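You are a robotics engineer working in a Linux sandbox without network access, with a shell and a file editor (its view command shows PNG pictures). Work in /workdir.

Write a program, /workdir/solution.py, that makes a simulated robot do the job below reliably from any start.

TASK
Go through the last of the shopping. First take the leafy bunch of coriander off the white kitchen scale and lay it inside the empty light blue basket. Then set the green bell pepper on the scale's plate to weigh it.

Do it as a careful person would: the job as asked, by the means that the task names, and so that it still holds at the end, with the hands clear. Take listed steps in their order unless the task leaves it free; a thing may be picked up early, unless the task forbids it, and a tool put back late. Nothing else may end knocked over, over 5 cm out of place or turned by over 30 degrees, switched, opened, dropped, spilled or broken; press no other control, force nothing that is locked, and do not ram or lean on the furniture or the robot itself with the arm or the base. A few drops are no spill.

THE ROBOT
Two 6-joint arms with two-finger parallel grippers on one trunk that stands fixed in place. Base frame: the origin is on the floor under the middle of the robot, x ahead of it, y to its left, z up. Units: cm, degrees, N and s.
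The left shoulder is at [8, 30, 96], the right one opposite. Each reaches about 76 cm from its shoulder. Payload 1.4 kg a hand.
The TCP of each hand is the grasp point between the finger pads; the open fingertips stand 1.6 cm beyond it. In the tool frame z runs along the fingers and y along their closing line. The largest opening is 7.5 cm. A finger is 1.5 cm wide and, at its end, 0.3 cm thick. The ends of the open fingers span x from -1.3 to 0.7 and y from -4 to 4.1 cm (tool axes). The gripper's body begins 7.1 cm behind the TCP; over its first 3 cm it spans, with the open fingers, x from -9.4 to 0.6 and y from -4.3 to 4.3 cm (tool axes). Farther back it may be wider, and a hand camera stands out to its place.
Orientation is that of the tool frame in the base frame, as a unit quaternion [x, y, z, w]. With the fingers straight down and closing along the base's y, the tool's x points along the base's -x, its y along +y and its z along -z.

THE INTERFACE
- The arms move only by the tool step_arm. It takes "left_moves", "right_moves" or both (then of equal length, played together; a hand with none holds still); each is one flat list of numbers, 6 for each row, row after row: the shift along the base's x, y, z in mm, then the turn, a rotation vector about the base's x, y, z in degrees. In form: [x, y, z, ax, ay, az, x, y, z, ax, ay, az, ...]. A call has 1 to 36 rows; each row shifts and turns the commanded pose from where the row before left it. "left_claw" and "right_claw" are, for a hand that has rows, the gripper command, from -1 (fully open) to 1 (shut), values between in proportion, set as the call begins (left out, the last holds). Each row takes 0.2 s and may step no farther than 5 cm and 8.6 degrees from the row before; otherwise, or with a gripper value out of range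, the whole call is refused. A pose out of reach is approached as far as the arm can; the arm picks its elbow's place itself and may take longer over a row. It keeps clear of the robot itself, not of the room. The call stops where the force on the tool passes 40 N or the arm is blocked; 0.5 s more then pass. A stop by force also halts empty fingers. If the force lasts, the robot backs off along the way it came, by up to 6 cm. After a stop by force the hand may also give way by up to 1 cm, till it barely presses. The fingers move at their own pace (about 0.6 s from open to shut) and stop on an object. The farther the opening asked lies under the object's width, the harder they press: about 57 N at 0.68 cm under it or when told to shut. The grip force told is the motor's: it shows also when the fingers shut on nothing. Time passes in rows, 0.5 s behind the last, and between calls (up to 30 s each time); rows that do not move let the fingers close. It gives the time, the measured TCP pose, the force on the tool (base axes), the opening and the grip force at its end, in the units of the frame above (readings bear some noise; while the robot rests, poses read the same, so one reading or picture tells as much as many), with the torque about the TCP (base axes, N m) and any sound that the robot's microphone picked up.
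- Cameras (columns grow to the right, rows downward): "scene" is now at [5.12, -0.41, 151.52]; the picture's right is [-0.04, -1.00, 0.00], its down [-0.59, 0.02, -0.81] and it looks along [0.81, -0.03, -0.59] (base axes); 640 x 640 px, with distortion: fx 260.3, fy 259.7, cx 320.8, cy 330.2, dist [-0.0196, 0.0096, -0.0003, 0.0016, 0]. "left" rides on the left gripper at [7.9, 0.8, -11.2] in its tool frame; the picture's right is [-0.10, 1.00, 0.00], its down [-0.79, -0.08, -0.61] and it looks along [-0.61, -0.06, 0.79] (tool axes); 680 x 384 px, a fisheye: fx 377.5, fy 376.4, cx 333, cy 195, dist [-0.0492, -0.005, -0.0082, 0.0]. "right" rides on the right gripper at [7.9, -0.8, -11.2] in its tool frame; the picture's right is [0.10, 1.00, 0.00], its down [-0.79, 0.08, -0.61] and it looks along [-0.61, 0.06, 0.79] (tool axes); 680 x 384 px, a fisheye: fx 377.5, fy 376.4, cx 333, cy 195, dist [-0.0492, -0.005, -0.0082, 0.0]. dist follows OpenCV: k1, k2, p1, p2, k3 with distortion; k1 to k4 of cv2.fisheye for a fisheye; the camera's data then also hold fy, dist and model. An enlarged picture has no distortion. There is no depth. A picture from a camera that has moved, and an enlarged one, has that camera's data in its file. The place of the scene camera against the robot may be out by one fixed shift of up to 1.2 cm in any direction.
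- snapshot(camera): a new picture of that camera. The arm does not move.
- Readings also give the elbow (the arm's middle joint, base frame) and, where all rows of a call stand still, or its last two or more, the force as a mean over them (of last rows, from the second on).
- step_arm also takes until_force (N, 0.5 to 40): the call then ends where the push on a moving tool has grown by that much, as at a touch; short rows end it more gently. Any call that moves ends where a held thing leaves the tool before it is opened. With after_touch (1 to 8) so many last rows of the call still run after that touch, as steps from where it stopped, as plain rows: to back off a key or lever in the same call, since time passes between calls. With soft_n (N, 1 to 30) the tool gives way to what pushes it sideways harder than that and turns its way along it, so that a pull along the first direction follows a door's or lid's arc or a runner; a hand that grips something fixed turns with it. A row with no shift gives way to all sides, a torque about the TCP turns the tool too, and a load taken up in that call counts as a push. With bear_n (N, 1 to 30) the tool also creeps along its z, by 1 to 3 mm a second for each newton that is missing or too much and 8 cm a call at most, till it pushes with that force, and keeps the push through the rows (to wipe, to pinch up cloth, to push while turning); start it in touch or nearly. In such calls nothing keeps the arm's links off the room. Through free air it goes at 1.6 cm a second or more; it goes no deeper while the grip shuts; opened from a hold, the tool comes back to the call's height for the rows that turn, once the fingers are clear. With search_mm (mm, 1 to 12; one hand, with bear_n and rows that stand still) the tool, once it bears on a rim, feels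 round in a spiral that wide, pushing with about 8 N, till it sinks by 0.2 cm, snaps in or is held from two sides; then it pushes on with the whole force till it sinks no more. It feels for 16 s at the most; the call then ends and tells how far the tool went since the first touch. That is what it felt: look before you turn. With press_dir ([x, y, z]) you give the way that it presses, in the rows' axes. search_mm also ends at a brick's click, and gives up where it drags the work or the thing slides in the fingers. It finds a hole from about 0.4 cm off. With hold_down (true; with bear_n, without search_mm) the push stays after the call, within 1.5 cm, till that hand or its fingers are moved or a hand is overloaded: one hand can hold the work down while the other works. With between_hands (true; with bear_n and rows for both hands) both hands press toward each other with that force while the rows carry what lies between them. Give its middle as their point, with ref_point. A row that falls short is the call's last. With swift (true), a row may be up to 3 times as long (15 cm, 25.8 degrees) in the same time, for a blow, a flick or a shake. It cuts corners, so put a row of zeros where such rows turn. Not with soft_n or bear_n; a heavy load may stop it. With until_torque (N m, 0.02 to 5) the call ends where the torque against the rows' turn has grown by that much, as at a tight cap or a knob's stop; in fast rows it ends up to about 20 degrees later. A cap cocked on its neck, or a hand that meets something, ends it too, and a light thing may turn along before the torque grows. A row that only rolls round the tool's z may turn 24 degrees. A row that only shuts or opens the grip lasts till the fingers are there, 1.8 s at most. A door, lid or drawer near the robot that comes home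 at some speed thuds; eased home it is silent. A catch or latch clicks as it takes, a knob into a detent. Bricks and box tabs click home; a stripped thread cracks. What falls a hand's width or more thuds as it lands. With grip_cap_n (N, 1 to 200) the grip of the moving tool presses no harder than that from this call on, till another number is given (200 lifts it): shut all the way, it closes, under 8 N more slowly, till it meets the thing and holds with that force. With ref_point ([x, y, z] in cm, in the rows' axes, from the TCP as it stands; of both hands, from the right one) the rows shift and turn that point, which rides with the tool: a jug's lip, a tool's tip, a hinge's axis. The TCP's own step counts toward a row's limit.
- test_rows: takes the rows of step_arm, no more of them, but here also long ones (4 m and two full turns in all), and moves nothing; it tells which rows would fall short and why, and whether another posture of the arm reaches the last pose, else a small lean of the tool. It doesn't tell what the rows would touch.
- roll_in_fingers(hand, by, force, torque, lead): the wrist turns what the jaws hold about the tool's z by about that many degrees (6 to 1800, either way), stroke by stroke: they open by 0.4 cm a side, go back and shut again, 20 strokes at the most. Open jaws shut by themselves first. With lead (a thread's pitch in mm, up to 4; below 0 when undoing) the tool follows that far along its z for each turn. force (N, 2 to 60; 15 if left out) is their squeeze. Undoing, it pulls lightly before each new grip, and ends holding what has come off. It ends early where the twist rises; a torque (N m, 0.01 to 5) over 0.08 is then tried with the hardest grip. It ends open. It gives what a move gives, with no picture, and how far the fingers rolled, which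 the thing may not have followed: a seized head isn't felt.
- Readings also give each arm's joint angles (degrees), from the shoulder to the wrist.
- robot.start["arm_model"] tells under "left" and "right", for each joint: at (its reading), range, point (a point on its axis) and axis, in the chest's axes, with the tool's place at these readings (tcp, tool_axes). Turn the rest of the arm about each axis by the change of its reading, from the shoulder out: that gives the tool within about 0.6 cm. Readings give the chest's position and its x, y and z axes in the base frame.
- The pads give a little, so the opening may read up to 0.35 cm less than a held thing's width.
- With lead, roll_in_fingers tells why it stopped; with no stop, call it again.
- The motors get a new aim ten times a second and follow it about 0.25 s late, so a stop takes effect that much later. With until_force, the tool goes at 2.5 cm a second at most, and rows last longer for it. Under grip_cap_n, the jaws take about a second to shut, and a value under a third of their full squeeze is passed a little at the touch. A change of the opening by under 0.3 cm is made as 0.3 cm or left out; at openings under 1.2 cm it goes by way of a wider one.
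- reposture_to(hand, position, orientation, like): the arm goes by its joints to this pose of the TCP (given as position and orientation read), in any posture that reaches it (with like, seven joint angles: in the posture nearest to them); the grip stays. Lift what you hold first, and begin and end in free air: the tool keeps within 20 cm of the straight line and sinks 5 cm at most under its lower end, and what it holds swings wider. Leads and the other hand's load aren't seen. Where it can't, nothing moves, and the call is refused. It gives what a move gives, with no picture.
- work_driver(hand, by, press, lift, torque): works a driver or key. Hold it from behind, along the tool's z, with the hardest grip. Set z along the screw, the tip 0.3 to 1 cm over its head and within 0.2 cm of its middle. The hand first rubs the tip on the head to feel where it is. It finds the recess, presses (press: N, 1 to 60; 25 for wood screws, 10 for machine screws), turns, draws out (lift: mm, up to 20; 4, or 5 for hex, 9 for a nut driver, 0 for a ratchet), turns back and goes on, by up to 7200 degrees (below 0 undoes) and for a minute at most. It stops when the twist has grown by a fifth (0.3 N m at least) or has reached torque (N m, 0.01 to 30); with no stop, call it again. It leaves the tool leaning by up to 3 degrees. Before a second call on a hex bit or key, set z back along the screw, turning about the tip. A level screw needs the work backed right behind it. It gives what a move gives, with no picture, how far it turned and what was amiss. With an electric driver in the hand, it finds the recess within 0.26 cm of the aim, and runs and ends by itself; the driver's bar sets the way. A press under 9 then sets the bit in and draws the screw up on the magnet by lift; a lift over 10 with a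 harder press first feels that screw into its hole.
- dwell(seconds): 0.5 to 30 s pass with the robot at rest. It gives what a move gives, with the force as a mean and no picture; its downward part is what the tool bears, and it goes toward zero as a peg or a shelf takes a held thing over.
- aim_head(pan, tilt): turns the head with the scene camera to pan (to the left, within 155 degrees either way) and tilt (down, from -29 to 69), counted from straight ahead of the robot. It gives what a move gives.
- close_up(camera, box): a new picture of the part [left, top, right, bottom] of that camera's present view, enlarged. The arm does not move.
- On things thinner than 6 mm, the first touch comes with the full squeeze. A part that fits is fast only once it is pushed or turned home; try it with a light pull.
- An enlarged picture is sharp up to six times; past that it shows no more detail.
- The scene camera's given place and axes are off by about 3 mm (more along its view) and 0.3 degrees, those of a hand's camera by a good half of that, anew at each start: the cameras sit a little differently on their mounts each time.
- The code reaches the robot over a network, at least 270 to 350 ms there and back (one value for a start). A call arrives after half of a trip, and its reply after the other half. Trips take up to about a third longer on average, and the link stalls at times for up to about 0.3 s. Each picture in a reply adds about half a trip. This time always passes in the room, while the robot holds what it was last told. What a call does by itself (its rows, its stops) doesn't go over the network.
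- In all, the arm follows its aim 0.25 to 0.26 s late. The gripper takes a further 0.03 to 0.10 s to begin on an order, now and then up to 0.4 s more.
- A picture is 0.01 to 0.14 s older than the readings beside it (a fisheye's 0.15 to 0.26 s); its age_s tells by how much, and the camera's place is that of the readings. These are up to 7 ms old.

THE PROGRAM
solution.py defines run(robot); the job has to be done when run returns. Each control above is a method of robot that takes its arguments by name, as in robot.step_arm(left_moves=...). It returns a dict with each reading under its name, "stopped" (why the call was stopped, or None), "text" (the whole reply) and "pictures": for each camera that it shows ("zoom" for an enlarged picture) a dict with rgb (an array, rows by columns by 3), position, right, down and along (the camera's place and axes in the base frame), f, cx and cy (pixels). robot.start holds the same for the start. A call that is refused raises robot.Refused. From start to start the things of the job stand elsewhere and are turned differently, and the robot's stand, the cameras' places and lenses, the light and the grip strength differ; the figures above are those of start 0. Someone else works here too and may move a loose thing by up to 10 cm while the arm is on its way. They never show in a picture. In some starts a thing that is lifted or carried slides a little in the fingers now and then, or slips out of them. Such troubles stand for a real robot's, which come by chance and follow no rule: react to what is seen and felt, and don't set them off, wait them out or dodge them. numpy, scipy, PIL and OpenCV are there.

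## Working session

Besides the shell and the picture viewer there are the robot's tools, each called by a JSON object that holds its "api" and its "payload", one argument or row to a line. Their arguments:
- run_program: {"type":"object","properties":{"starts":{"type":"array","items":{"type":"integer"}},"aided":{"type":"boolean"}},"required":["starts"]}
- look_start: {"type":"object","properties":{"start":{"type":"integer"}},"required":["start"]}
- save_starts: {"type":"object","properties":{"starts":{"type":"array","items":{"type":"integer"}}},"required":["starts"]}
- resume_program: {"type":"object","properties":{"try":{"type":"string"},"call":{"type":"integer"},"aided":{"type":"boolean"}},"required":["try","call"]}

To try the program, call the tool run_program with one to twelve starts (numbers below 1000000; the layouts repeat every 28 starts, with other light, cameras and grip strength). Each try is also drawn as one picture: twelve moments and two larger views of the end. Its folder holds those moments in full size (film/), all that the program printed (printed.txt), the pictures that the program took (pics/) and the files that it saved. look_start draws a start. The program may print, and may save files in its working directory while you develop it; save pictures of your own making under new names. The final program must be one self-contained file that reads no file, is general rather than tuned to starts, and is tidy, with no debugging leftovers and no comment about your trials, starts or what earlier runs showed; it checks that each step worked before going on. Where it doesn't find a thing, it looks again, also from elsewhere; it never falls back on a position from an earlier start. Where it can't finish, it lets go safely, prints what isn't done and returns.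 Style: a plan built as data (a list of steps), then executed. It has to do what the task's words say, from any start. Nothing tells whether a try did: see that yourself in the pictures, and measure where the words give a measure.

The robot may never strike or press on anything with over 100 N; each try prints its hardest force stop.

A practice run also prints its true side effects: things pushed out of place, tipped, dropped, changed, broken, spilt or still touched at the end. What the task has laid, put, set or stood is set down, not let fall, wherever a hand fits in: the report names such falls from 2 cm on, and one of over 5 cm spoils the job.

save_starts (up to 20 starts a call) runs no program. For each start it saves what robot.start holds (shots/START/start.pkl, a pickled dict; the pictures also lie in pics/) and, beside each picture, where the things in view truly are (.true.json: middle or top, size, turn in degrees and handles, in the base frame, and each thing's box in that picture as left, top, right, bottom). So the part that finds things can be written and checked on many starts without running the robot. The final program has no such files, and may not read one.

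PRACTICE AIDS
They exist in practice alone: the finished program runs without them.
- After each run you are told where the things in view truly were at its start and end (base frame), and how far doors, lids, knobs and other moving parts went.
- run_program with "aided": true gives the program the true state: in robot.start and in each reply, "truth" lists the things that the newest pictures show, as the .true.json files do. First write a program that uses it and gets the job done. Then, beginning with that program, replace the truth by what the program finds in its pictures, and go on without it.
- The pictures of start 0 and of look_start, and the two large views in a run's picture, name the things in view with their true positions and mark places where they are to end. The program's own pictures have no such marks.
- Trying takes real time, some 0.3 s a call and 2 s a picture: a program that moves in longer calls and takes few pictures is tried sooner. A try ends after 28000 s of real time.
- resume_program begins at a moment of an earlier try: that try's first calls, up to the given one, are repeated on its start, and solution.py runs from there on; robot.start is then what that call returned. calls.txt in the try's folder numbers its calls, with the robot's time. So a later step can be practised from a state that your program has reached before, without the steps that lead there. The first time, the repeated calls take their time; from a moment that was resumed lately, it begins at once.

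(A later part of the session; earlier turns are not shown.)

```bash
cd /workdir && cmp solution.py old/solution_032.py && cmp core.py solution.py && wc -l solution.py src/*.py && ls runs | tail -8
```

```text
  1370 solution.py
    64 src/a_head.py
   102 src/b_arm.py
   161 src/c_things.py
   224 src/d_plan.py
    82 src/d_way.py
   287 src/e_see.py
   212 src/f_robot.py
   240 src/g_job.py
  2742 total
032_start42015
032_start56001
032_start770025
032_start84005
032_start910026
032_start98012
033_start168003
033_start98012
```

```bash
cd /workdir && cat src/d_plan.py
```

```text
# ---------------------------------------------------------------- choosing grips

LET_GO = 1.8                             # by how much the fingers open to let go
STANDOFF = 6.0                           # from how far the hand closes in on a thing, and backs off
CLEAR_HEIGHT = BASKET_HEIGHT + 3         # over this, nothing stands in the way
HANDOVER_COST = 4.0
LAY_RANGES = [(-1, 1), (-1, 1), (-1, 1), (-180, 180), (-20, 20)]
UPRIGHT_LAY_RANGES = LAY_RANGES[:3] + [(-60, 60), (-20, 20)]
MEETING_RANGES = [(-8, 15), (-25, 25), (15, 35), (-200, 200), (-25, 25), (-130, 130), (-130, 130)]


def search(cost, ranges, near=None, count=3000):
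    """The least cost within the ranges and its values: random tries, of which ever fewer are improved on."""
    random, step = np.random.default_rng(0), 0.12
    low, high = np.array(ranges, float).T
    if near is not None:
        low, high = np.clip([near - 0.06 * (high - low), near + 0.06 * (high - low)], low, high)
        count, step = count // 4, 0.3
    best = random.uniform(low, high, (count, len(low)))
    best_cost = cost(*best.T)
    for chains in (48, 24, 12, 6, 3, 1):
        keep = np.argsort(best_cost)[:chains]
        best, best_cost = best[keep], best_cost[keep]
        for _ in range(5):
            shape = (chains, count // 7 // chains + 1, len(low))
            moves = random.normal(size=shape) * (random.random(shape) < 3.5 / len(low))
            moves *= (high - low) * step * np.exp(0.7 * random.normal(size=shape[:2] + (1,)))
            moves[:, 0] = 0
            tries = np.clip(best[:, None] + moves, low, high)
            costs = cost(*tries.reshape(-1, len(low)).T).reshape(shape[:2])
            best, best_cost = tries[np.arange(chains), costs.argmin(1)], costs.min(1)
        step *= 0.65
    return best_cost[0], best[0]


def posture_cost(room, hand, pose, gap):
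    """How ill an arm stands at tool poses, near its limits or near things, and the balls that cover it there."""
    posture, slack = posture_of(hand, pose)
    strain = ((beyond_limits(posture) ** 2).sum(-1) + (over(np.abs(posture[..., 5]), 103) / 8) ** 2
              + (over(posture[..., 3], 80) / 6) ** 2 + (posture[..., 4] / 50) ** 2
              + (over(2.2, slack) / 1.2) ** 2 + 60 * over(0.9, slack))
    centres, radii = arm_balls(hand, posture, gap)
    clear = (room.clearance(centres) - radii).min(-1)
    above = (centres[..., 2] - room.ground(centres) - radii)[..., TIPS.stop:].min(-1)
    nearest = np.minimum(clear, above + 0.5)
    return strain + over(2.8, nearest) ** 2 + 20 * over(1, nearest) + (over(5, clear) / 3) ** 2, (centres, radii)


def sight_cost(room, pose, thing):
    """How nearly other things hide a thing's green part from the cameras of tools at poses."""
    camera = pose[0] + pose[1] @ CAMERA
    ends = spread(thing.pose, np.outer([thing.kind.outline[:, 0].min() + 2, 0], X))
    line = np.concatenate([ends + k * (camera[..., None, :] - ends) for k in np.linspace(0.3, 1, 9)], -2)
    basket = room.things[BASKET]
    on_its_side = np.sign(outside_wall(basket.local(thing.centre))) * outside_wall(basket.local(line))
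    in_front = np.maximum(on_its_side, line[..., 2] - room.level - BASKET_HEIGHT)
    return (over(3, np.minimum(in_front, room.lacking(thing.kind).clearance(line))) ** 2).sum(-1) / 2


def tip_height(room, pose, gap):
    """How high the lower fingertip is over what lies under it."""
    tips = hand_balls(gap)[TIPS]
    centres = spread(pose, tips[:, :3])
    return (centres[..., 2] - tips[:, 3] - room.ground(centres)).min(-1)


def backed_off(pose, distance, slant=1.0):
    """A pose drawn up, and by the slant back along the fingers' own line, square to their closing line."""
    position, rotation = pose
    up = Z - rotation[..., 2, 1, None] * rotation[..., 1]
    return position + distance * unit(up - slant * rotation[..., 2]), rotation


def standing_off(room, hand, pose, gap, distance):
    """A pose backed off at the slant that keeps the arm clearest of things."""
    def merit(slant):
        centres, radii = arm_balls(hand, nearest_posture(hand, backed_off(pose, distance, slant)), gap)
        return min((room.clearance(centres) - radii).min(), 4) + 0.3 * slant

    return backed_off(pose, distance, max((1, 0.6, 0.3, 0, -0.3), key=merit))


def grip_ranges(kind):
    return [(-30, 30), (-65, 65), (-45, 45), kind.hold]


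def grip_cost(skew, lean, bank, along):
    return (skew / 15) ** 2 + (lean / 35) ** 2 + (bank / 20) ** 2 + (along / 5) ** 2


def pick_pose(room, thing, facing, skew, lean, bank, along):
    """The tool's pose to grip a thing, the grip, and by how much the ground keeps the tool back.

    The tool faces either end, leans along the thing, banks round it and is skewed about the vertical;
    the fingers take the skew out as they shut.
    """
    centre, lying = thing.pose
    square = lying @ turn(X, -thing.roll) @ turn(Z, facing) @ turn(X, bank) @ turn(Y, lean) @ DOWN
    rotation, inverse = turn(Z, skew) @ square, np.swapaxes(square, -1, -2)
    offset = np.asarray(along)[..., None] * lying[..., 0]
    lacking = 0.35 - tip_height(room, (centre + offset, rotation), OPEN)
    back = np.maximum(lacking / np.maximum(-rotation[..., 2, 2], 0.2), -0.4)
    position = centre + offset - back[..., None] * rotation[..., 2]
    return (position, rotation), (back[..., None] * Z - apply(inverse, offset), inverse @ lying), back


def pick_cost(room, hand, thing, facing, *values):
    pose, grip, back = pick_pose(room, thing, facing, *values)
    cost = posture_cost(room.lacking(thing.kind), hand, pose, OPEN)[0] + (over(back, 0.4) / 0.4) ** 2
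    return cost + sight_cost(room, backed_off(pose, STANDOFF), thing), pose, grip


def in_basket(room, kind, u, v, w):
    """A site gives a spot, a yaw and their cost for u, v and w between -1 and 1."""
    basket = room.things[BASKET]
    spot, yaw = np.stack([3 * u, 4 * v, 0 * u], -1), 180 * (w > 0) + 70 * (np.abs(w) - 0.5)
    outside = rectangle_distance(spread((spot, turn(Z, yaw)), kind.balls[:, :3]), *BASKET_HALF) + kind.balls[:, 3]
    return basket.point(spot), basket.yaw + yaw, 0.5 * (u ** 2 + v ** 2) + 15 * over(outside, 0).max(-1)


def on_plate(room, kind, u, v, w):
    spot = room.things[SCALE].point(PLATE_MIDDLE + np.stack([2 * u, 2 * v, 0 * u], -1))
    return spot, 200 * w, 4 * (u ** 2 + v ** 2)


def lies_at(room, thing, site):
    """Whether a thing lies where the site wants it."""
    if site is in_basket:
        outline = room.things[BASKET].local(thing.outline())
        return rectangle_distance(outline, *BASKET_HALF).max() < 3.5 and outline[:, 2].mean() < BASKET_HEIGHT - 2
    return np.abs(room.things[SCALE].local(thing.centre) - PLATE_MIDDLE)[:2].max() < 4.5


def lay_cost(room, hand, kind, grip, site, u, v, w, roll, slope):
    """The cost of laying a gripped thing on a site, and the tool's pose to let go at."""
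    room = room.lacking(kind)
    spot, yaw, cost = site(room, kind, u, v, w)
    spot[..., 2] = room.ground(spot) + kind.height
    lying = turn(Z, yaw) @ turn(Y, slope) @ turn(X, roll)
    rotation = lying @ np.swapaxes(grip[1], -1, -2)
    position = spot - apply(rotation, grip[0])
    centres, radii = spread((spot, lying), kind.balls[:, :3]), kind.balls[:, 3]
    fall = np.maximum((room.ground(centres) + radii - centres[..., 2]).max(-1),
                      0.2 - tip_height(room, (position, rotation), kind.width + LET_GO))
    pose = position + fall[..., None] * Z, rotation
    clear = (room.clearance(centres + fall[..., None, None] * Z) - radii).min(-1)
    return (cost + posture_cost(room, hand, pose, kind.width + LET_GO)[0] + (fall / 0.8) ** 2 + 10 * over(fall, 1.6)
            + (roll / kind.roll) ** 2 + (slope / 10) ** 2 + (over(1.2, clear) / 0.5) ** 2), pose


def meeting_cost(room, giver, kind, grip, taking, x, y, z, yaw, pitch, roll, bank):
    """The cost of passing a gripped thing on, high over the scale, and the giving tool's pose."""
    room, taker, (facing, lean, along) = room.lacking(kind), OTHER[giver], taking
    offered = Thing(kind, room.things[SCALE].centre + np.stack([x, y, z], -1), yaw, pitch, roll)
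    rotation = offered.pose[1] @ np.swapaxes(grip[1], -1, -2)
    given = offered.centre - apply(rotation, grip[0]), rotation
    taken = pick_pose(room, offered, facing, 0, lean, bank, along)[0]
    cost, hands = (pitch / 20) ** 2 + ((z - 15) / 15) ** 2 + (over(0, x) / 8) ** 2 + (y / 25) ** 2, []
    for hand, pose in ((giver, given), (taker, taken)):
        for distance in (0, STANDOFF):
            standing, (centres, radii) = posture_cost(room, hand, backed_off(pose, distance), OPEN)
            lowest = (centres[..., 2] - radii)[..., HAND].min(-1)
            cost = cost + (standing + over(room.level + CLEAR_HEIGHT, lowest) ** 2) / 2
            hands.append((centres[..., HAND, :], radii[HAND]))
    apart = [(ball_distance(hands[i][0], hands[k]) - hands[i][1]).min(-1) for i, k in ((0, 2), (1, 2), (0, 3))]
    return cost + over(4.5, np.min(apart, 0)) ** 2, given


def takings(room, hand, kind, site):
    """The two grips (facing, lean, along), near either end, with which a hand would best lay a thing; with costs."""
    options = []
    for facing in (0, 180):
        def laying(lean, along, *values):
            grip = pick_pose(Room(level=-100), Thing(kind, np.zeros(3), 0), facing, 0, lean, 0, along)[1]
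            return lay_cost(room, hand, kind, grip, site, *values)[0] + grip_cost(0, lean, 0, along)
        for stretch in ((kind.hold[0], -2.5), (0.5, kind.hold[1])):
            cost, values = search(laying, [(-45, 45), stretch] + UPRIGHT_LAY_RANGES)
            options.append((cost + HANDOVER_COST, (facing, *values[:2])))
    return sorted(options)[:2]


def choose_grip(room, kind, site, tried=()):
    """The hand, its facing and its grip's values that get a thing to a site best, alone or by passing it on.

    A hand and facing grow dearer with each time that they are listed as tried.
    """
    thing, options = room.things[kind], []

    def consider(hand, onward, ranges):
        for facing in (0, 180):
            def total(*values):
                cost, _, grip = pick_cost(room, hand, thing, facing, *values[:4])
                return cost + grip_cost(*values[:4]) + onward(grip, *values[4:])
            cost, values = search(total, grip_ranges(kind) + ranges)
            options.append((cost + 2 * tried.count((kind, hand, facing)) ** 3, hand, facing, tuple(values[:4])))

    for hand in HANDS:
        consider(hand, lambda grip, *v: lay_cost(room, hand, kind, grip, site, *v)[0], UPRIGHT_LAY_RANGES)
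    for hand in HANDS:
        if kind is CORIANDER and min(options)[0] > HANDOVER_COST + 2:
            for later, taking in takings(room, OTHER[hand], kind, site):
                if later < min(options)[0]:
                    consider(hand, lambda grip, *v: later + meeting_cost(room, hand, kind, grip, taking, *v)[0],
                             MEETING_RANGES)
    return min(options)[1:]


def choose_laying(room, hand, kind, grip, site, near=None):
    """The cost, the values and the tool's pose of the best way to lay a gripped thing."""
    cost, values = search(lambda *v: lay_cost(room, hand, kind, grip, site, *v)[0], LAY_RANGES, near)
    return cost, values, lay_cost(room, hand, kind, grip, site, *values)[1]


def choose_meeting(room, giver, kind, grip, site, limit):
    """The giver's pose and the taker's facing and grip values, if passing a thing on costs less than the limit."""
    best = None
    for later, taking in takings(room, OTHER[giver], kind, site) if kind is CORIANDER and limit > HANDOVER_COST else ():
        cost, values = search(lambda *v: meeting_cost(room, giver, kind, grip, taking, *v)[0], MEETING_RANGES)
        if cost + later < limit:
            limit, (facing, lean, along) = cost + later, taking
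            best = meeting_cost(room, giver, kind, grip, taking, *values)[1], facing, (0, lean, values[-1], along)
    return best
```

```bash
cd /workdir && cat src/g_job.py
```

```text
# ---------------------------------------------------------------- the job

ATTEMPTS = 8


def displaced(before, after):
    """By how many cm a thing is seen to have moved, counting its turn at a hand's width from its middle."""
    return length(after.centre - before.centre) + 6 * abs(np.radians(wrapped(after.yaw - before.yaw, 180)))


class Job:
    def __init__(self, robot):
        self.arms = {hand: Arm(robot, hand) for hand in HANDS}
        self.eyes = Eyes(robot, self.arms)
        self.room = Room()
        self.tried = []       # the picks so far
        self.laid = {}        # for each kind that was let go at its site: whether the hand's camera saw it lie there
        self.overviews = 0    # how often a hand's camera has searched; each time it aims a little elsewhere

    def clear_view(self):
        """Raise both hands straight up, with the fingers drawn in, and swing them aside."""
        for arm in self.arms.values():
            arm.open(1.5)
            position, rotation = arm.pose
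            arm.move(arm.line_to((np.r_[position[:2], max(position[2], COUNTER + CLEAR_HEIGHT + 6)], rotation)), 1.5)
            arm.move([arm.park])

    def way(self, arm, room, posture):
        """Postures that lead an arm to a posture; the basket counts as taller, since the arm may sag."""
        room = replace(room.lacking(arm.kind), arm=self.arms[OTHER[arm.hand]].balls())
        if BASKET in room.things:
            room = room.having(replace(room.things[BASKET], centre=room.things[BASKET].centre + SAG * Z))
        headroom = arm.kind.headroom if arm.kind else CLEAR_HEIGHT
        return plan_way(room, arm.hand, arm.posture, posture, arm.gap, arm.load(), headroom)

    def approach(self, arm, room, pose):
        """Move to a pose: straight if that way is clear, else over what lies between."""
        line = arm.line_to(pose)
        clear = way_clearance(room, arm.hand, line, arm.gap, arm.load())[0].min(-1)
        is_clear = clear.min() > min(2, clear[0] - 0.3, clear[-1] - 0.3)
        arm.move(line if is_clear else self.way(arm, room, line[-1]), 1.5)

    def withdraw(self, arm):
        arm.move(self.way(arm, self.room, arm.park))

    def clear_hands(self):
        """After a setback, feel whether a hand still holds its thing, and take an empty one away."""
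        for arm in self.arms.values():
            if arm.kind:
                with suppress(Setback):
                    arm.shut(arm.kind, arm.grip)
            if not arm.kind and np.abs(arm.aim - arm.park).max() > 10:
                arm.back_off(self.room)
                self.withdraw(arm)

    def look_down(self, kind, point):
        """Look for a thing round a point with the nearer hand's camera."""
        arm = self.arms["left" if point[1] > 0 else "right"]
        self.overviews += 1
        target = point + turn(Z, 140 * self.overviews) @ (3 * X)
        arm.open(OPEN)
        arm.move(self.way(arm, self.room, overview_posture(self.room, arm.hand, target)))
        matches = find_greens(self.eyes.hand_view(arm), self.room, np.r_[point[:2], COUNTER])
        self.room = self.room.having(next((thing for thing, _ in matches if thing.kind is kind), None))
        self.withdraw(arm)

    def look_round(self, kind):
        """Find the scale, the basket and a thing; what the head camera misses, a hand's camera looks for."""
        before, self.room = self.room.things.get(kind), self.eyes.survey(SCALE if self.laid.get(kind) else kind)
        for needed in (SCALE, BASKET):
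            if needed not in self.room.things:
                raise Setback(f"the {needed.name} is not to be seen")
        basket, scale = self.room.things[BASKET].centre, self.room.things[SCALE].centre
        behind_basket = basket + 22 * unit(basket * [1, 1, 0])
        for point in ([before.centre] if before else []) + [basket, behind_basket, scale]:
            if kind in self.room.things or self.laid.get(kind):
                return
            self.look_down(kind, point)
        if kind is CORIANDER and kind not in self.room.things:
            self.room = self.room.having(find_by_basket(self.eyes.close(basket + 7 * Z, 56), self.room))
        if kind not in self.room.things:
            raise Setback(f"the {kind.name} is not to be seen")

    def has_moved(self, kind):
        seen = self.eyes.glance(self.room, kind)
        if seen is None or displaced(self.room.things[kind], seen) < 2:
            return False
        self.room = self.room.having(seen)
        return True

    def take(self, arm, kind, facing, chosen, stray):
        """Come near a thing, look at it ever closer and grip it, unless it strays by so many cm."""
        other = self.arms[OTHER[arm.hand]]
        room, chosen = replace(self.room, arm=other.balls()), np.array(chosen)
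        pose = pick_pose(room, room.things[kind], facing, *chosen)[0]
        arm.open(OPEN)
        arm.move(self.way(arm, room, look_posture(room, arm.hand, room.things[kind], pose[1])))
        if not other.kind and self.has_moved(kind):
            raise Setback(f"the {kind.name} has been moved")
        ranges = chosen[:, None] + np.outer([5, 6, 5, 0.4], [-1, 1])
        for doubt, standoff in ((1, STANDOFF), (0.6, 3), (0.35, 0)):
            seen = self.eyes.peer(arm, room, room.things[kind], doubt)
            if seen is None or length((seen.centre - room.things[kind].centre)[:2]) > stray:
                raise Setback(f"the {kind.name} is not where it was")
            room = room.aligned(seen)
            values = search(lambda *v: pick_cost(room, arm.hand, seen, facing, *v)[0]
                            + 9 * grip_cost(*(np.stack(v, -1) - chosen).T), ranges, count=700)[1]
            pose, grip, _ = pick_pose(room, seen, facing, *values)
            goal = standing_off(room.lacking(kind), arm.hand, pose, OPEN, standoff)
            if standoff == STANDOFF:
                self.approach(arm, room.lacking(kind), goal)
            else:
                arm.settle(goal)
        arm.grasp(kind, pose, grip)

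    def check_grip(self, arm):
        """See how far the thing has slid and swung between the finger pads."""
        (position, rotation), seen = arm.pose, self.eyes.peer_at_load(arm)
        if seen:
            swing = Rotation.from_matrix(rotation.T @ seen.pose[1] @ arm.grip[1].T).as_rotvec(degrees=True)[1]
            arm.grip = (seen.centre - position) @ rotation * (X + Z), turn(Y, swing) @ arm.grip[1]

    def pick_up(self, kind, site):
        hand, facing, values = choose_grip(self.room, kind, site, self.tried)
        self.tried.append((kind, hand, facing))
        arm = self.arms[hand]
        self.take(arm, kind, facing, values, 1.5 + sum(pick[0] is kind for pick in self.tried))
        self.laid.pop(kind, None)
        arm.move(arm.line_to((arm.pose[0] + 3 * Z, arm.pose[1])), 1.0)
        self.check_grip(arm)
        return arm

    def pass_on(self, giver, pose, facing, values):
        """Hold the thing out, take it with the other hand and let go of it; returns the other arm."""
        kind, taker = giver.kind, self.arms[OTHER[giver.hand]]
        giver.move(self.way(giver, self.room, nearest_posture(giver.hand, pose)), 2.0)
        giver.settle(pose)
        self.check_grip(giver)
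        self.room = self.room.having(giver.held)
        try:
            self.take(taker, kind, facing, values, 6)
        except Setback:
            taker.open(OPEN)
            raise
        giver.open(OPEN)
        giver.back_off(replace(self.room.lacking(kind), arm=taker.balls()))
        self.withdraw(giver)
        self.check_grip(taker)
        return taker

    def deliver(self, arm, site):
        """Carry the held thing, with one hand or both, to over its site, see that this is still there, and lay it."""
        kind = arm.kind
        for _ in range(4):
            cost, values, pose = choose_laying(self.room, arm.hand, kind, arm.grip, site)
            meeting = choose_meeting(self.room, arm.hand, kind, arm.grip, site, cost)
            if meeting:
                arm = self.pass_on(arm, *meeting)
                cost, values, pose = choose_laying(self.room, arm.hand, kind, arm.grip, site)
            way = self.way(arm, self.room, nearest_posture(arm.hand, (pose[0] + 2 * Z, pose[1])))
            heights = way_clearance(self.room, arm.hand, way, arm.gap, arm.load())[1].min(-1)
            brink = np.flatnonzero(heights > min(heights.max(), kind.headroom) - 2)[-1]
            arm.move(way[:brink + 1], 2.0)
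            self.check_grip(arm)
            if not self.has_moved(BASKET if site is in_basket else SCALE):
                break
        # The hand may be elsewhere than read, or the thing elsewhere in the hand: each takes half the blame.
        seen, rotation = self.eyes.sight_load(self.room, arm) or arm.held, arm.pose[1]
        arm.grip = arm.grip[0] + (seen.centre - arm.held.centre) @ rotation / 2, rotation.T @ seen.pose[1]
        self.lay(arm, self.room.having(seen).aligned(arm.held), site, values)

    def lay(self, arm, room, site, near=None):
        """Lower the held thing till it bears on its site, let go, and see where it lies."""
        position, rotation = choose_laying(room, arm.hand, arm.kind, arm.grip, site, near)[2]
        arm.move(self.way(arm, room, nearest_posture(arm.hand, (position + 2.5 * Z, rotation))), 1.5)
        arm.settle((position + 1.5 * Z, rotation))
        arm.touch_down()
        if arm.pose[0][2] > position[2] + 4:
            raise Setback(f"something keeps the {arm.kind.name} from going down")
        laid = replace(arm.held, pitch=0.0)
        self.room, self.laid[laid.kind] = room.having(laid), False
        arm.open(arm.gap + LET_GO)
        arm.back_off(room.lacking(laid.kind))
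        seen = self.eyes.peer(arm, room, laid)
        self.room, self.laid[laid.kind] = room.having(seen or laid), bool(seen and lies_at(room, seen, site))
        self.withdraw(arm)

    def is_done(self, kind, site, choosy):
        """Look afresh whether a thing lies at its site. While choosy, one that merely fell there doesn't count."""
        self.look_round(kind)
        thing = self.room.things.get(kind)
        return not thing or lies_at(self.room, thing, site) and (kind in self.laid or not choosy)

    def bring(self, kind, site):
        """Bring a thing to a site, in as many attempts as it takes until it is seen to lie there."""
        for left in range(ATTEMPTS, -1, -1):
            try:
                self.clear_hands()
                holder = next((arm for arm in self.arms.values() if arm.kind), None)
                if not holder and self.is_done(kind, site, choosy=left > ATTEMPTS // 2):
                    return
                if left:
                    self.deliver(holder or self.pick_up(kind, site), site)
            except Setback as setback:
                print(f"Setback: {setback}.")
        raise Setback(f"no success in {ATTEMPTS} attempts")

    def give_up(self):
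        """Set down what a hand still holds, on the scale or else right below, and take the hands away."""
        for arm in self.arms.values():
            with suppress(Setback):
                if arm.kind and SCALE in self.room.things:
                    self.lay(arm, self.room, on_plate)
            with suppress(Setback):
                if arm.kind:
                    arm.touch_down()
                    arm.open(arm.gap + LET_GO)
        with suppress(Setback):
            self.clear_hands()


PLAN = [
    ("raise the hands out of the head camera's way", Job.clear_view, ()),
    ("lay the coriander in the basket", Job.bring, (CORIANDER, in_basket)),
    ("set the pepper on the scale's plate", Job.bring, (PEPPER, on_plate)),
]


def run(robot):
    job = Job(robot)
    for number, (name, action, arguments) in enumerate(PLAN):
        try:
            action(job, *arguments)
        except (Setback, robot.Refused) as trouble:
            job.give_up()
            print(f"Stopped: {trouble}. Not done: {'; '.join(step[0] for step in PLAN[number:])}.")
            return
        print(f"Done: {name}.")
```

```bash
cd /workdir && cat lg.sh && ls runs/033_start98012 && ./lg.sh 033_start98012 | cut -c1-260 | head -120
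```

```text
#!/bin/bash
# lg.sh run_dir [from] [to]
cat runs/$1/log.txt | grep -v "^ *[0-9]* *[0-9.]*     \(left\|right\)" | grep -v "greens\|way clear\|PRINT Done\|SURVEY scale\|TEXT" | awk -v a=${2:-0} -v b=${3:-9999} '$1>=a && $1<=b {$2="";print}' | sed 's/coriander/C/g;s/pepper/P/g;s/misfit/m/;s/zspan/zs/g;s/\[ /[/g;s/ \]/]/g;s/ p-\?0 / /g' | cut -c1-${W:-190}
calls.txt
data.pkl
film
film.png
log.txt
pics
printed.txt
solution.py
0  FAULTS 12 []
14  SURVEY basket [63.91 -11.17 86.] -20 ERR [1.81 -0.27 0.] -0.7
14  SURVEY C [61.76 23.75 89.6] -89 ERR [1.76 0.25 0.1] 1.5 zs 3.7
14  SURVEY P [63.44 53.42 88.6] 10 ERR [1.34 0.92 0.] -1.5
14  GRIP left 0 [15.57 -44.35 7.64 -3.96] 19s
18  glance C [61.73 23.78 89.6] -90 ERR [1.73 0.28 0.1] 0.5 zs 3.7 m 0.21
20  peer left C [60.45 23.48 89.01] -83 ERR [0.45 -0.02 -0.49] 7.2 zs 3.7 m 0.19
23  peer left C [60.41 23.41 88.98] -84 ERR [0.41 -0.09 -0.52] 6.4 zs 3.7 m 0.10
25  settled [-0.06 -0.01 -0.16] 0.1 deg [6.45 46.87 57.01 56.83 -39.63 69.62]
27  peer left C [60.71 23.45 88.8] -83 ERR [0.71 -0.05 -0.7] 7.1 zs 3.7 m 0.15
29  settled [0.02 -0.01 -0.06] 0.5 deg [5.34 48.89 60.18 49.81 -39.2 67.11]
34  held left C [61.19 23.51 90.92] -68 p-2 ERR [-0.31 -0.19 -0.28] -5.4 zs 3.8 m 0.13 along -4.4
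34  LAY 45.8 [-0.26 -0.19 -0.49 -24.95 -3.83]
34  MEET (array([53.63, 9.62, 110.17]), 0, array([0. , -43.73, 86.79, 4.])) 7s
37  settled [-0. -0.07 -0.13] 0.1 deg [-9.89 15.33 118.86 -47.38 -29.3 -93.25]
39  held left C [58.07 10.64 110.35] 10 p-2 ERR [1.97 0.74 -1.85] 8.2 zs 5.8 m 0.12 along -4.6
43  peer right C [54.87 9.53 112.74] 4 p-2 ERR [-1.23 -0.37 0.54] 2.3 zs 5.8 m 0.45
46  peer right C [55.02 9.09 113.36] 4 p-2 ERR [-0.98 -0.81 1.16] 2.3 zs 5.8 m 0.08
48  settled [0.02 -0.05 0.07] 0.4 deg [24.85 36.23 72.4 -15.51 29.48 84.44]
50  peer right C [55.01 9.22 113.21] 4 p-2 ERR [-0.99 -0.68 1.01] 2.2 zs 5.8 m 0.16
52  settled [0.05 0.1 -0.05] 0.3 deg [26.86 43.66 60.88 -11.55 27.65 84.11]
59  held right C [54.94 9.72 113.32] 2 p-3 ERR [-1.06 -0.18 1.62] -0.5 zs 5.5 m 0.09 along 4.3
59  LAY 6.1 [0.25 0.33 -0.71 -158.62 -5.51]
62  held right C [65.86 -5.21 108.41] -11 p-23 ERR [-0.64 0.09 1.51] -2.7 zs 11.6 m 0.11 along 4.2
64  glance basket [64.08 -11.19 86.] -20 ERR [1.98 -0.29 0.] -0.6 m 0.51
66  LOAD C [66.29 -5.71 108.6] -12 p-21 ERR [-0.31 -0.31 1.7] -3.9 zs 11.6 m 0.15 | read C [65.87 -5.2 108.41] -12 p-21 ERR [-0.73 0.2 1.51] -4.3 zs 11.6
66  LAY 6.8 [0.31 0.29 -0.73 -157.73 -6.86]
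67  MOVED blue basket [2.3 -0.6 -2.]
71  settled [-0.07 -0.01 -0.25] 0.5 deg [13.64 64.34 35.66 32.19 8.5 28.35]
72  MOVED blue basket [0.5 0.1 0.]
72  touched [69.22 -9.97 89.37]
74  MOVED blue basket [0.1 -0.6 2.]
76  peer right C [66. -10.34 89.65] -3 ERR [-0.5 -0.14 1.55] -1.1 zs 4.1 m 0.15
85  SURVEY basket [66.87 -12.33 86.] -20 ERR [1.97 -0.33 0.] -0.5
85  SURVEY P [63.45 53.43 88.6] 10 ERR [1.35 0.93 0.] -1.2
93  SURVEY basket [66.86 -12.34 86.] -19 ERR [1.96 -0.34 0.] -0.5
93  SURVEY P [63.44 53.42 88.6] 10 ERR [1.34 0.92 0.] -1.1
93  GRIP left 0 [-1. -38.41 11.85 -0.3] 3s
97  glance None m inf
99  peer left P [61.78 51.87 87.14] 10 ERR [-0.32 -0.63 -1.46] -0.9 m 0.09
102  peer left P [62.11 52.12 87.21] 10 ERR [0.01 -0.38 -1.39] -0.9 m 0.08
106  settled [-0.02 0.05 -0.18] 0.2 deg [19.09 47.99 62.07 30.02 3.67 15.42]
108  peer left P [62.49 52.3 87.13] 10 ERR [0.39 -0.2 -1.47] -0.9 m 0.21
112  settled [0.3 0.09 0.14] 1.0 deg [19.67 53.34 58.62 27.08 2.87 15.84]
117  held left P [62.47 52.21 88.49] 9 p2 ERR [0.97 -0.19 -1.21] -1.6 m 0.25 along -0.8
117  LAY 0.0 [0. 0. -0.11 -0.33 0.25]
117  MEET None 0s
120  held left P [62.26 23.22 92.2] -20 ERR [1.26 -0.18 -1.5] -1.9 m 0.27 along -1.0
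122  glance scale [59. 21. 86.] 0 ERR [1. 0. 0.] 0.0 m 0.27
124  LOAD P [63.35 24.16 92.48] -20 p1 ERR [2.35 0.76 -1.22] -2.1 m 0.06 | read P [62.23 23.18 92.16] -20 ERR [1.23 -0.22 -1.54] -2.0
124  LAY 0.0 [0.01 0. -0.08 -0.68 0.35]
129  settled [-0.04 0.07 -0.19] 0.3 deg [-13.2 35.59 79.43 25.63 7.99 9.26]
130  touched [59.35 20.54 89.62]
134  peer left P [60.07 20.56 88.49] -15 ERR [1.07 0.26 -1.91] -2.3 m 0.19
143  SURVEY basket [66.84 -12.34 86.] -19 ERR [1.94 -0.34 0.] -0.4
143  SURVEY P [60.32 20.7 90.4] -14 ERR [1.32 0.4 0.] -0.8
```

```bash
cd /workdir && cat src/a_head.py src/c_things.py src/d_way.py
```

```text
"""Lay the coriander from the kitchen scale in the light blue basket, then set the pepper on the scale.

The head camera finds the things by colour and known shape, a search over arm postures picks a
grip that suits both the pick and the place, and the hand's camera guides the last centimetres.
Units are cm, degrees and N in the base frame; a pose is a pair (position, rotation matrix).
"""
from contextlib import suppress
from copy import copy
from dataclasses import dataclass, field, replace

import cv2
import numpy as np
from scipy.optimize import least_squares, minimize
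from scipy.spatial.transform import Rotation

X, Y, Z = np.eye(3)


class Setback(Exception):
    """An attempt went wrong in a way that a fresh look and another attempt may mend."""


def turn(axis, degrees):
    """Rotation matrices about one unit axis, for one angle or an array of angles."""
    k = np.cross(np.eye(3), axis)
    a = np.radians(degrees)[..., None, None]
    return np.eye(3) + np.sin(a) * k + (1 - np.cos(a)) * (k @ k)


def apply(rotation, vector):
    return (rotation @ np.asarray(vector, float)[..., None])[..., 0]


def spread(pose, points):
    """Points given in the frame of a pose (or of many poses), in the base frame."""
    return pose[0][..., None, :] + points @ np.swapaxes(pose[1], -1, -2)


def over(value, limit):
    return np.maximum(value - limit, 0)


def length(vector):
    return np.sqrt((vector * vector).sum(-1))


def unit(vector):
    return vector / length(vector)[..., None]


def wrapped(degrees, period=360):
    return (degrees + period / 2) % period - period / 2


def joined(*balls):
    """Sets of balls, each given as (centres, radii), as one."""
    return tuple(np.concatenate(part) for part in zip(*balls))


def resample(values, along, at):
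    """Rows of values, which lie at the distances along, interpolated at other distances."""
    return np.stack([np.interp(at, along, column) for column in values.T], -1)


# ---------------------------------------------------------------- the things

COUNTER, COUNTER_FRONT = 86.0, 25.0
CLUTTER_HEIGHT, CLUTTER_GAP = 15.0, 6.5     # other things may stand this high, from this far beside the job's things
SCALE_HEIGHT, BASKET_HEIGHT, BASKET_FLOOR = 1.8, 13.0, 0.4
BASKET_HALF = np.array([10.8, 6.9])
SCALE_HALF = np.array([11.0, 8.5])
PLATE_MIDDLE = np.array([1.8, 0, SCALE_HEIGHT])
TARE_BUTTON = np.array([-8.6, -5.5, SCALE_HEIGHT])


def rings(*sections):
    """Points on circles round the x axis, each given as (x, radius)."""
    a = np.linspace(0, 2 * np.pi, 16, endpoint=False)
    return np.vstack([np.c_[np.full(len(a), x), r * np.cos(a), r * np.sin(a)] for x, r in sections])


def rounded_rectangle(half_length, half_width, radius, z):
    a = np.radians(np.arange(7.5, 360, 15))
    corners = np.sign(np.c_[np.cos(a), np.sin(a)]) * [half_length - radius, half_width - radius]
    return np.c_[corners + radius * np.c_[np.cos(a), np.sin(a)], np.full(len(a), z)]


def rectangle_distance(points, half_length, half_width, radius=0.0):
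    """Signed distance in x and y to a rounded rectangle, below 0 inside."""
    u, v = np.abs(points[..., 0]) - half_length + radius, np.abs(points[..., 1]) - half_width + radius
    return np.hypot(over(u, 0), over(v, 0)) + np.minimum(np.maximum(u, v), 0) - radius


def outside_wall(points):
    """How far points in the basket's frame lie outside its slanting wall; below 0 inside."""
    rise = np.clip(points[..., 2] / BASKET_HEIGHT, 0, 1)
    return rectangle_distance(points, 10.95 + 2 * rise, 7.05 + 1.9 * rise, 1.8 + 1.3 * rise)


def ball_distance(points, balls):
    """From each point to the nearest of some balls (centres, radii)."""
    centres, radii = balls
    squares = ((points ** 2).sum(-1)[..., None] + (centres ** 2).sum(-1)[..., None, :]
               - 2 * points @ np.swapaxes(centres, -1, -2))
    return (np.sqrt(over(squares, 0)) - radii).min(-1)


@dataclass(eq=False)
class Kind:
    """What a thing looks like, in its own frame: x runs along it, toward the roots or the stalk."""
    name: str
    outline: np.ndarray            # points whose hull is its coloured part
    balls: np.ndarray = None       # balls (x, y, z, radius) that cover it
    height: float = 0.0            # of its frame over what it lies on
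    width: float = 0.0             # between the fingers
    hold: tuple = (0.0, 0.0)       # the stretch along it that may be gripped
    squeeze: float = 0.0
    roll: float = 0.0              # by how much it may be rolled and still lie quiet
    headroom: float = 0.0          # how high it is carried
    sway: float = 3.0              # by how much a close look may correct the way it points


CORIANDER = Kind(
    "coriander", rings((-9.7, 0.9), (-8.3, 1.95), (-5.5, 2.5), (-1.5, 2.5), (0.9, 2.05), (1.7, 0.95)) * [1, 1, 0.57],
    np.array([[-7.9, 0, 0, 1.8], [-5, 0, 0, 1.8], [-2, 0, 0, 1.8], [1, 0, 0, 1.5], [3.5, 0, 0, 1.2],
              [6, 0, 0, 1.3], [8.4, 0, 0, 1.3]]),
    height=1.8, width=4.0, hold=(-6.0, 4.0), squeeze=25, roll=360, headroom=BASKET_HEIGHT + 6, sway=6)
PEPPER = Kind(
    "pepper",
    rings((-4.15, 1.5), (-3.75, 1.85), (-0.9, 2.65), (0.6, 2.7), (1.9, 2.3), (3, 1.5), (4.55, 0.1)) @ turn(Y, 10.5),
    np.array([[-2.2, 0, 0, 2.3], [-0.4, 0, 0, 2.6], [1.3, 0, 0, 2.6]]),
    height=2.6, width=5.4, hold=(-0.3, 0.8), squeeze=25, roll=10, headroom=5, sway=1.5)
BASKET = Kind(
    "basket", np.vstack([rounded_rectangle(14.7, 10.4, 5, z) for z in (12.1, BASKET_HEIGHT)]
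                        + [rounded_rectangle(11.2, 7.3, 1.7, 0.2)]),
    np.array([[x, y, z, 1.5] for x in range(-12, 13, 3) for y in range(-8, 9, 2) for z in (4, 8, 11.5)]))
SCALE = Kind("scale", np.vstack([rounded_rectangle(*SCALE_HALF, 2, z) for z in (0, SCALE_HEIGHT)]))


@dataclass(eq=False)
class Thing:
    kind: Kind
    centre: np.ndarray
    yaw: float
    pitch: float = 0.0
    roll: float = 0.0

    @classmethod
    def held(cls, kind, pose, grip):
        """The thing that a tool at a pose holds; a grip is the thing's pose in the tool frame."""
        angles = Rotation.from_matrix(pose[1] @ grip[1]).as_euler("ZYX", degrees=True)
        return cls(kind, pose[0] + pose[1] @ grip[0], *angles)

    @property
    def pose(self):
        return self.centre, turn(Z, self.yaw) @ turn(Y, self.pitch) @ turn(X, self.roll)

    def local(self, points):
        return (points - self.centre) @ self.pose[1]

    def point(self, local):
        return self.centre + apply(self.pose[1], local)

    def outline(self):
        return spread(self.pose, self.kind.outline)

    def balls(self):
        return spread(self.pose, self.kind.balls[:, :3]), self.kind.balls[:, 3]

    def distance(self, points):
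        """From points to the thing's surface; of the scale, only the button counts."""
        p = self.local(points)
        if self.kind is BASKET:
            side = outside_wall(p)
            wall = np.hypot(side, over(p[..., 2], BASKET_HEIGHT - 0.2)) - 0.2
            rim = np.hypot(side - 1.3, p[..., 2] - BASKET_HEIGHT + 0.6) - 0.7
            return np.minimum(wall, rim)
        if self.kind is SCALE:
            return length(p - TARE_BUTTON) - 1.5
        ends = self.kind.balls[[0, -1], 0]
        p[..., 0] -= np.clip(p[..., 0], *ends)
        return length(p) - self.kind.balls[:, 3].max()


@dataclass(eq=False)
class Room:
    """What is known of the counter: its height, the things on it, and balls that cover an arm in the way."""
    things: dict = field(default_factory=dict)
    level: float = COUNTER
    arm: tuple = None
    span: tuple = (-30.0, 30.0)     # the stretch of y that the things take up

    def having(self, thing):
        if not thing:
            return self
        sides = np.r_[self.span, thing.outline()[:, 1]]
        return replace(self, things={**self.things, thing.kind: thing}, span=(sides.min(), sides.max()))

    def lacking(self, kind):
        return replace(self, things={key: thing for key, thing in self.things.items() if key is not kind})

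    def aligned(self, seen):
        """The whole room shifted so that one of its things lies where an arm's own senses have it."""
        shift = seen.centre - self.things[seen.kind].centre
        things = {kind: replace(thing, centre=thing.centre + shift) for kind, thing in self.things.items()}
        arm = self.arm and (self.arm[0] + shift, self.arm[1])
        return Room(things, self.level + shift[2], arm, self.span + shift[1]).having(seen)

    def ground(self, points):
        """Height of what lies under points: the counter, the scale or the basket's floor."""
        rise = np.zeros(points.shape[:-1])
        for kind, half, top in ((SCALE, SCALE_HALF + 0.5, SCALE_HEIGHT), (BASKET, BASKET_HALF, BASKET_FLOOR)):
            if kind in self.things:
                rise = np.maximum(rise, top - over(rectangle_distance(self.things[kind].local(points), *half), 0))
        return self.level + rise

    def clearance(self, points):
        """From points to the nearest thing that must not be touched."""
        x, y, z = np.moveaxis(points, -1, 0)
        beside = np.minimum(y - self.span[0], self.span[1] - y) + CLUTTER_GAP
        gaps = [np.max([beside, z - self.level - CLUTTER_HEIGHT, COUNTER_FRONT - x], 0)]
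        gaps += [thing.distance(points) for thing in self.things.values()]
        return np.min(gaps + ([ball_distance(points, self.arm)] if self.arm else []), 0)


# ---------------------------------------------------------------- choosing ways

def look_posture(room, hand, thing, rotation):
    """A posture, with the tool turned nearly as given, from which the hand's camera sees a thing from afar."""
    middle = thing.point(thing.kind.outline.mean(0))
    outward = unit((middle - arm_root(hand)) * [1, 1, 0])

    def pose(lean, *shift):
        leaning = turn(np.cross(outward, Z), lean) @ rotation
        return middle - apply(leaning, np.stack(shift, -1) + CAMERA + 24 * CAMERA_AXIS), leaning

    def cost(lean, *shift):
        at = pose(lean, *shift)
        low = tip_height(room, at, OPEN)
        return (posture_cost(room, hand, at, OPEN)[0] + sight_cost(room, at, thing) + (lean / 10) ** 2
                + (length(np.stack(shift, -1)) / 3) ** 2 + over(2 * thing.kind.height + 2, low) ** 2)

    return nearest_posture(hand, pose(*search(cost, [(-30, 30), (-8, 8), (-8, 8), (-3, 8)], count=700)[1]))


def overview_posture(room, hand, point):
    """A posture, high over everything, from which the hand's camera looks down at a point as steeply as it can."""
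    past_fingers = turn(Y, 6) @ CAMERA_AXIS

    def pose(heading, tilt, roll, distance):
        rotation = turn(Z, heading) @ turn(Y, tilt) @ DOWN @ turn(Z, roll)
        return np.r_[point[:2], COUNTER] - apply(rotation, CAMERA + np.multiply.outer(distance, past_fingers)), rotation

    def cost(*values):
        at = pose(*values)
        standing, (centres, radii) = posture_cost(room, hand, at, OPEN)
        lowest = (centres[..., 2] - radii)[..., HAND].min(-1)
        return standing + over(COUNTER + CLEAR_HEIGHT + 5, lowest) ** 2 + 20 * (at[1] @ past_fingers)[..., 2]

    return nearest_posture(hand, pose(*search(cost, [(-180, 180), (0, 70), (-180, 180), (30, 45)])[1]))


def way_clearance(room, hand, postures, gap, load):
    """For each ball of the arm and of its load (in the tool frame): how far from things, how high over the ground."""
    centres, radii = arm_balls(hand, postures, gap)
    centres = np.concatenate([spread(pose_of(hand, postures), load[:, :3]), centres], -2)
    radii = np.r_[load[:, 3], radii]
    above = centres[..., 2] - room.ground(centres) - radii
    return room.clearance(centres) - radii, above[..., :len(load) + HAND.stop]


def plan_way(room, hand, start, goal, gap, load, headroom):
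    """Postures from start to goal: a way over the top, pulled taut but pushed away from things and the ground."""
    count, reach = 36, np.array([0.8, 0.8, 0.6, 0.4, 0.3, 0.25])

    def crowding(postures):
        clear, above = way_clearance(room, hand, postures, gap, load)
        return ((0.02 * over(5.5, clear) ** 4 + 10 * over(2, clear) ** 2).sum(-1) + (over(2, above) ** 2).sum(-1)
                + over(headroom, above.min(-1)) ** 2 / headroom)

    def cost(flat):
        inner = flat.reshape(-1, 6) / reach
        steps = np.diff(np.vstack([start, inner, goal]) * reach, axis=0)
        near = crowding(inner + 0.01 * np.vstack([np.zeros(6), np.diag(1 / reach)])[:, None])
        slope = (near[1:] - near[0]).T / 0.01 + 2 * stiffness * (steps[:-1] - steps[1:])
        return near[0].sum() + stiffness * (steps ** 2).sum(), slope.ravel()

    def even(way, n):
        along = np.r_[0, np.cumsum(length(np.diff(way, axis=0) * reach) + 1e-6)]
        return resample(way, along, np.linspace(0, along[-1], n)), along[-1]

    def raised(posture):
        position, rotation = pose_of(hand, posture)
        rises = np.linspace(0, over(room.level + CLEAR_HEIGHT + 6, position[2]), 5)
        return [nearest_posture(hand, (position + rise * Z, rotation)) for rise in rises]

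    way = np.array([start, *raised(start), *raised(goal)[::-1], goal])
    bounds = np.tile(np.c_[LOWEST * reach, HIGHEST * reach], (count - 2, 1))
    for _ in range(4):
        way, total = even(way, count)
        stiffness = 12 * count / max(total, 20)
        result = minimize(cost, (way[1:-1] * reach).ravel(), jac=True, method="L-BFGS-B", bounds=bounds,
                          options={"maxiter": 25})
        way[1:-1] = result.x.reshape(-1, 6) / reach
    return even(way, 4 * count)[0]
```

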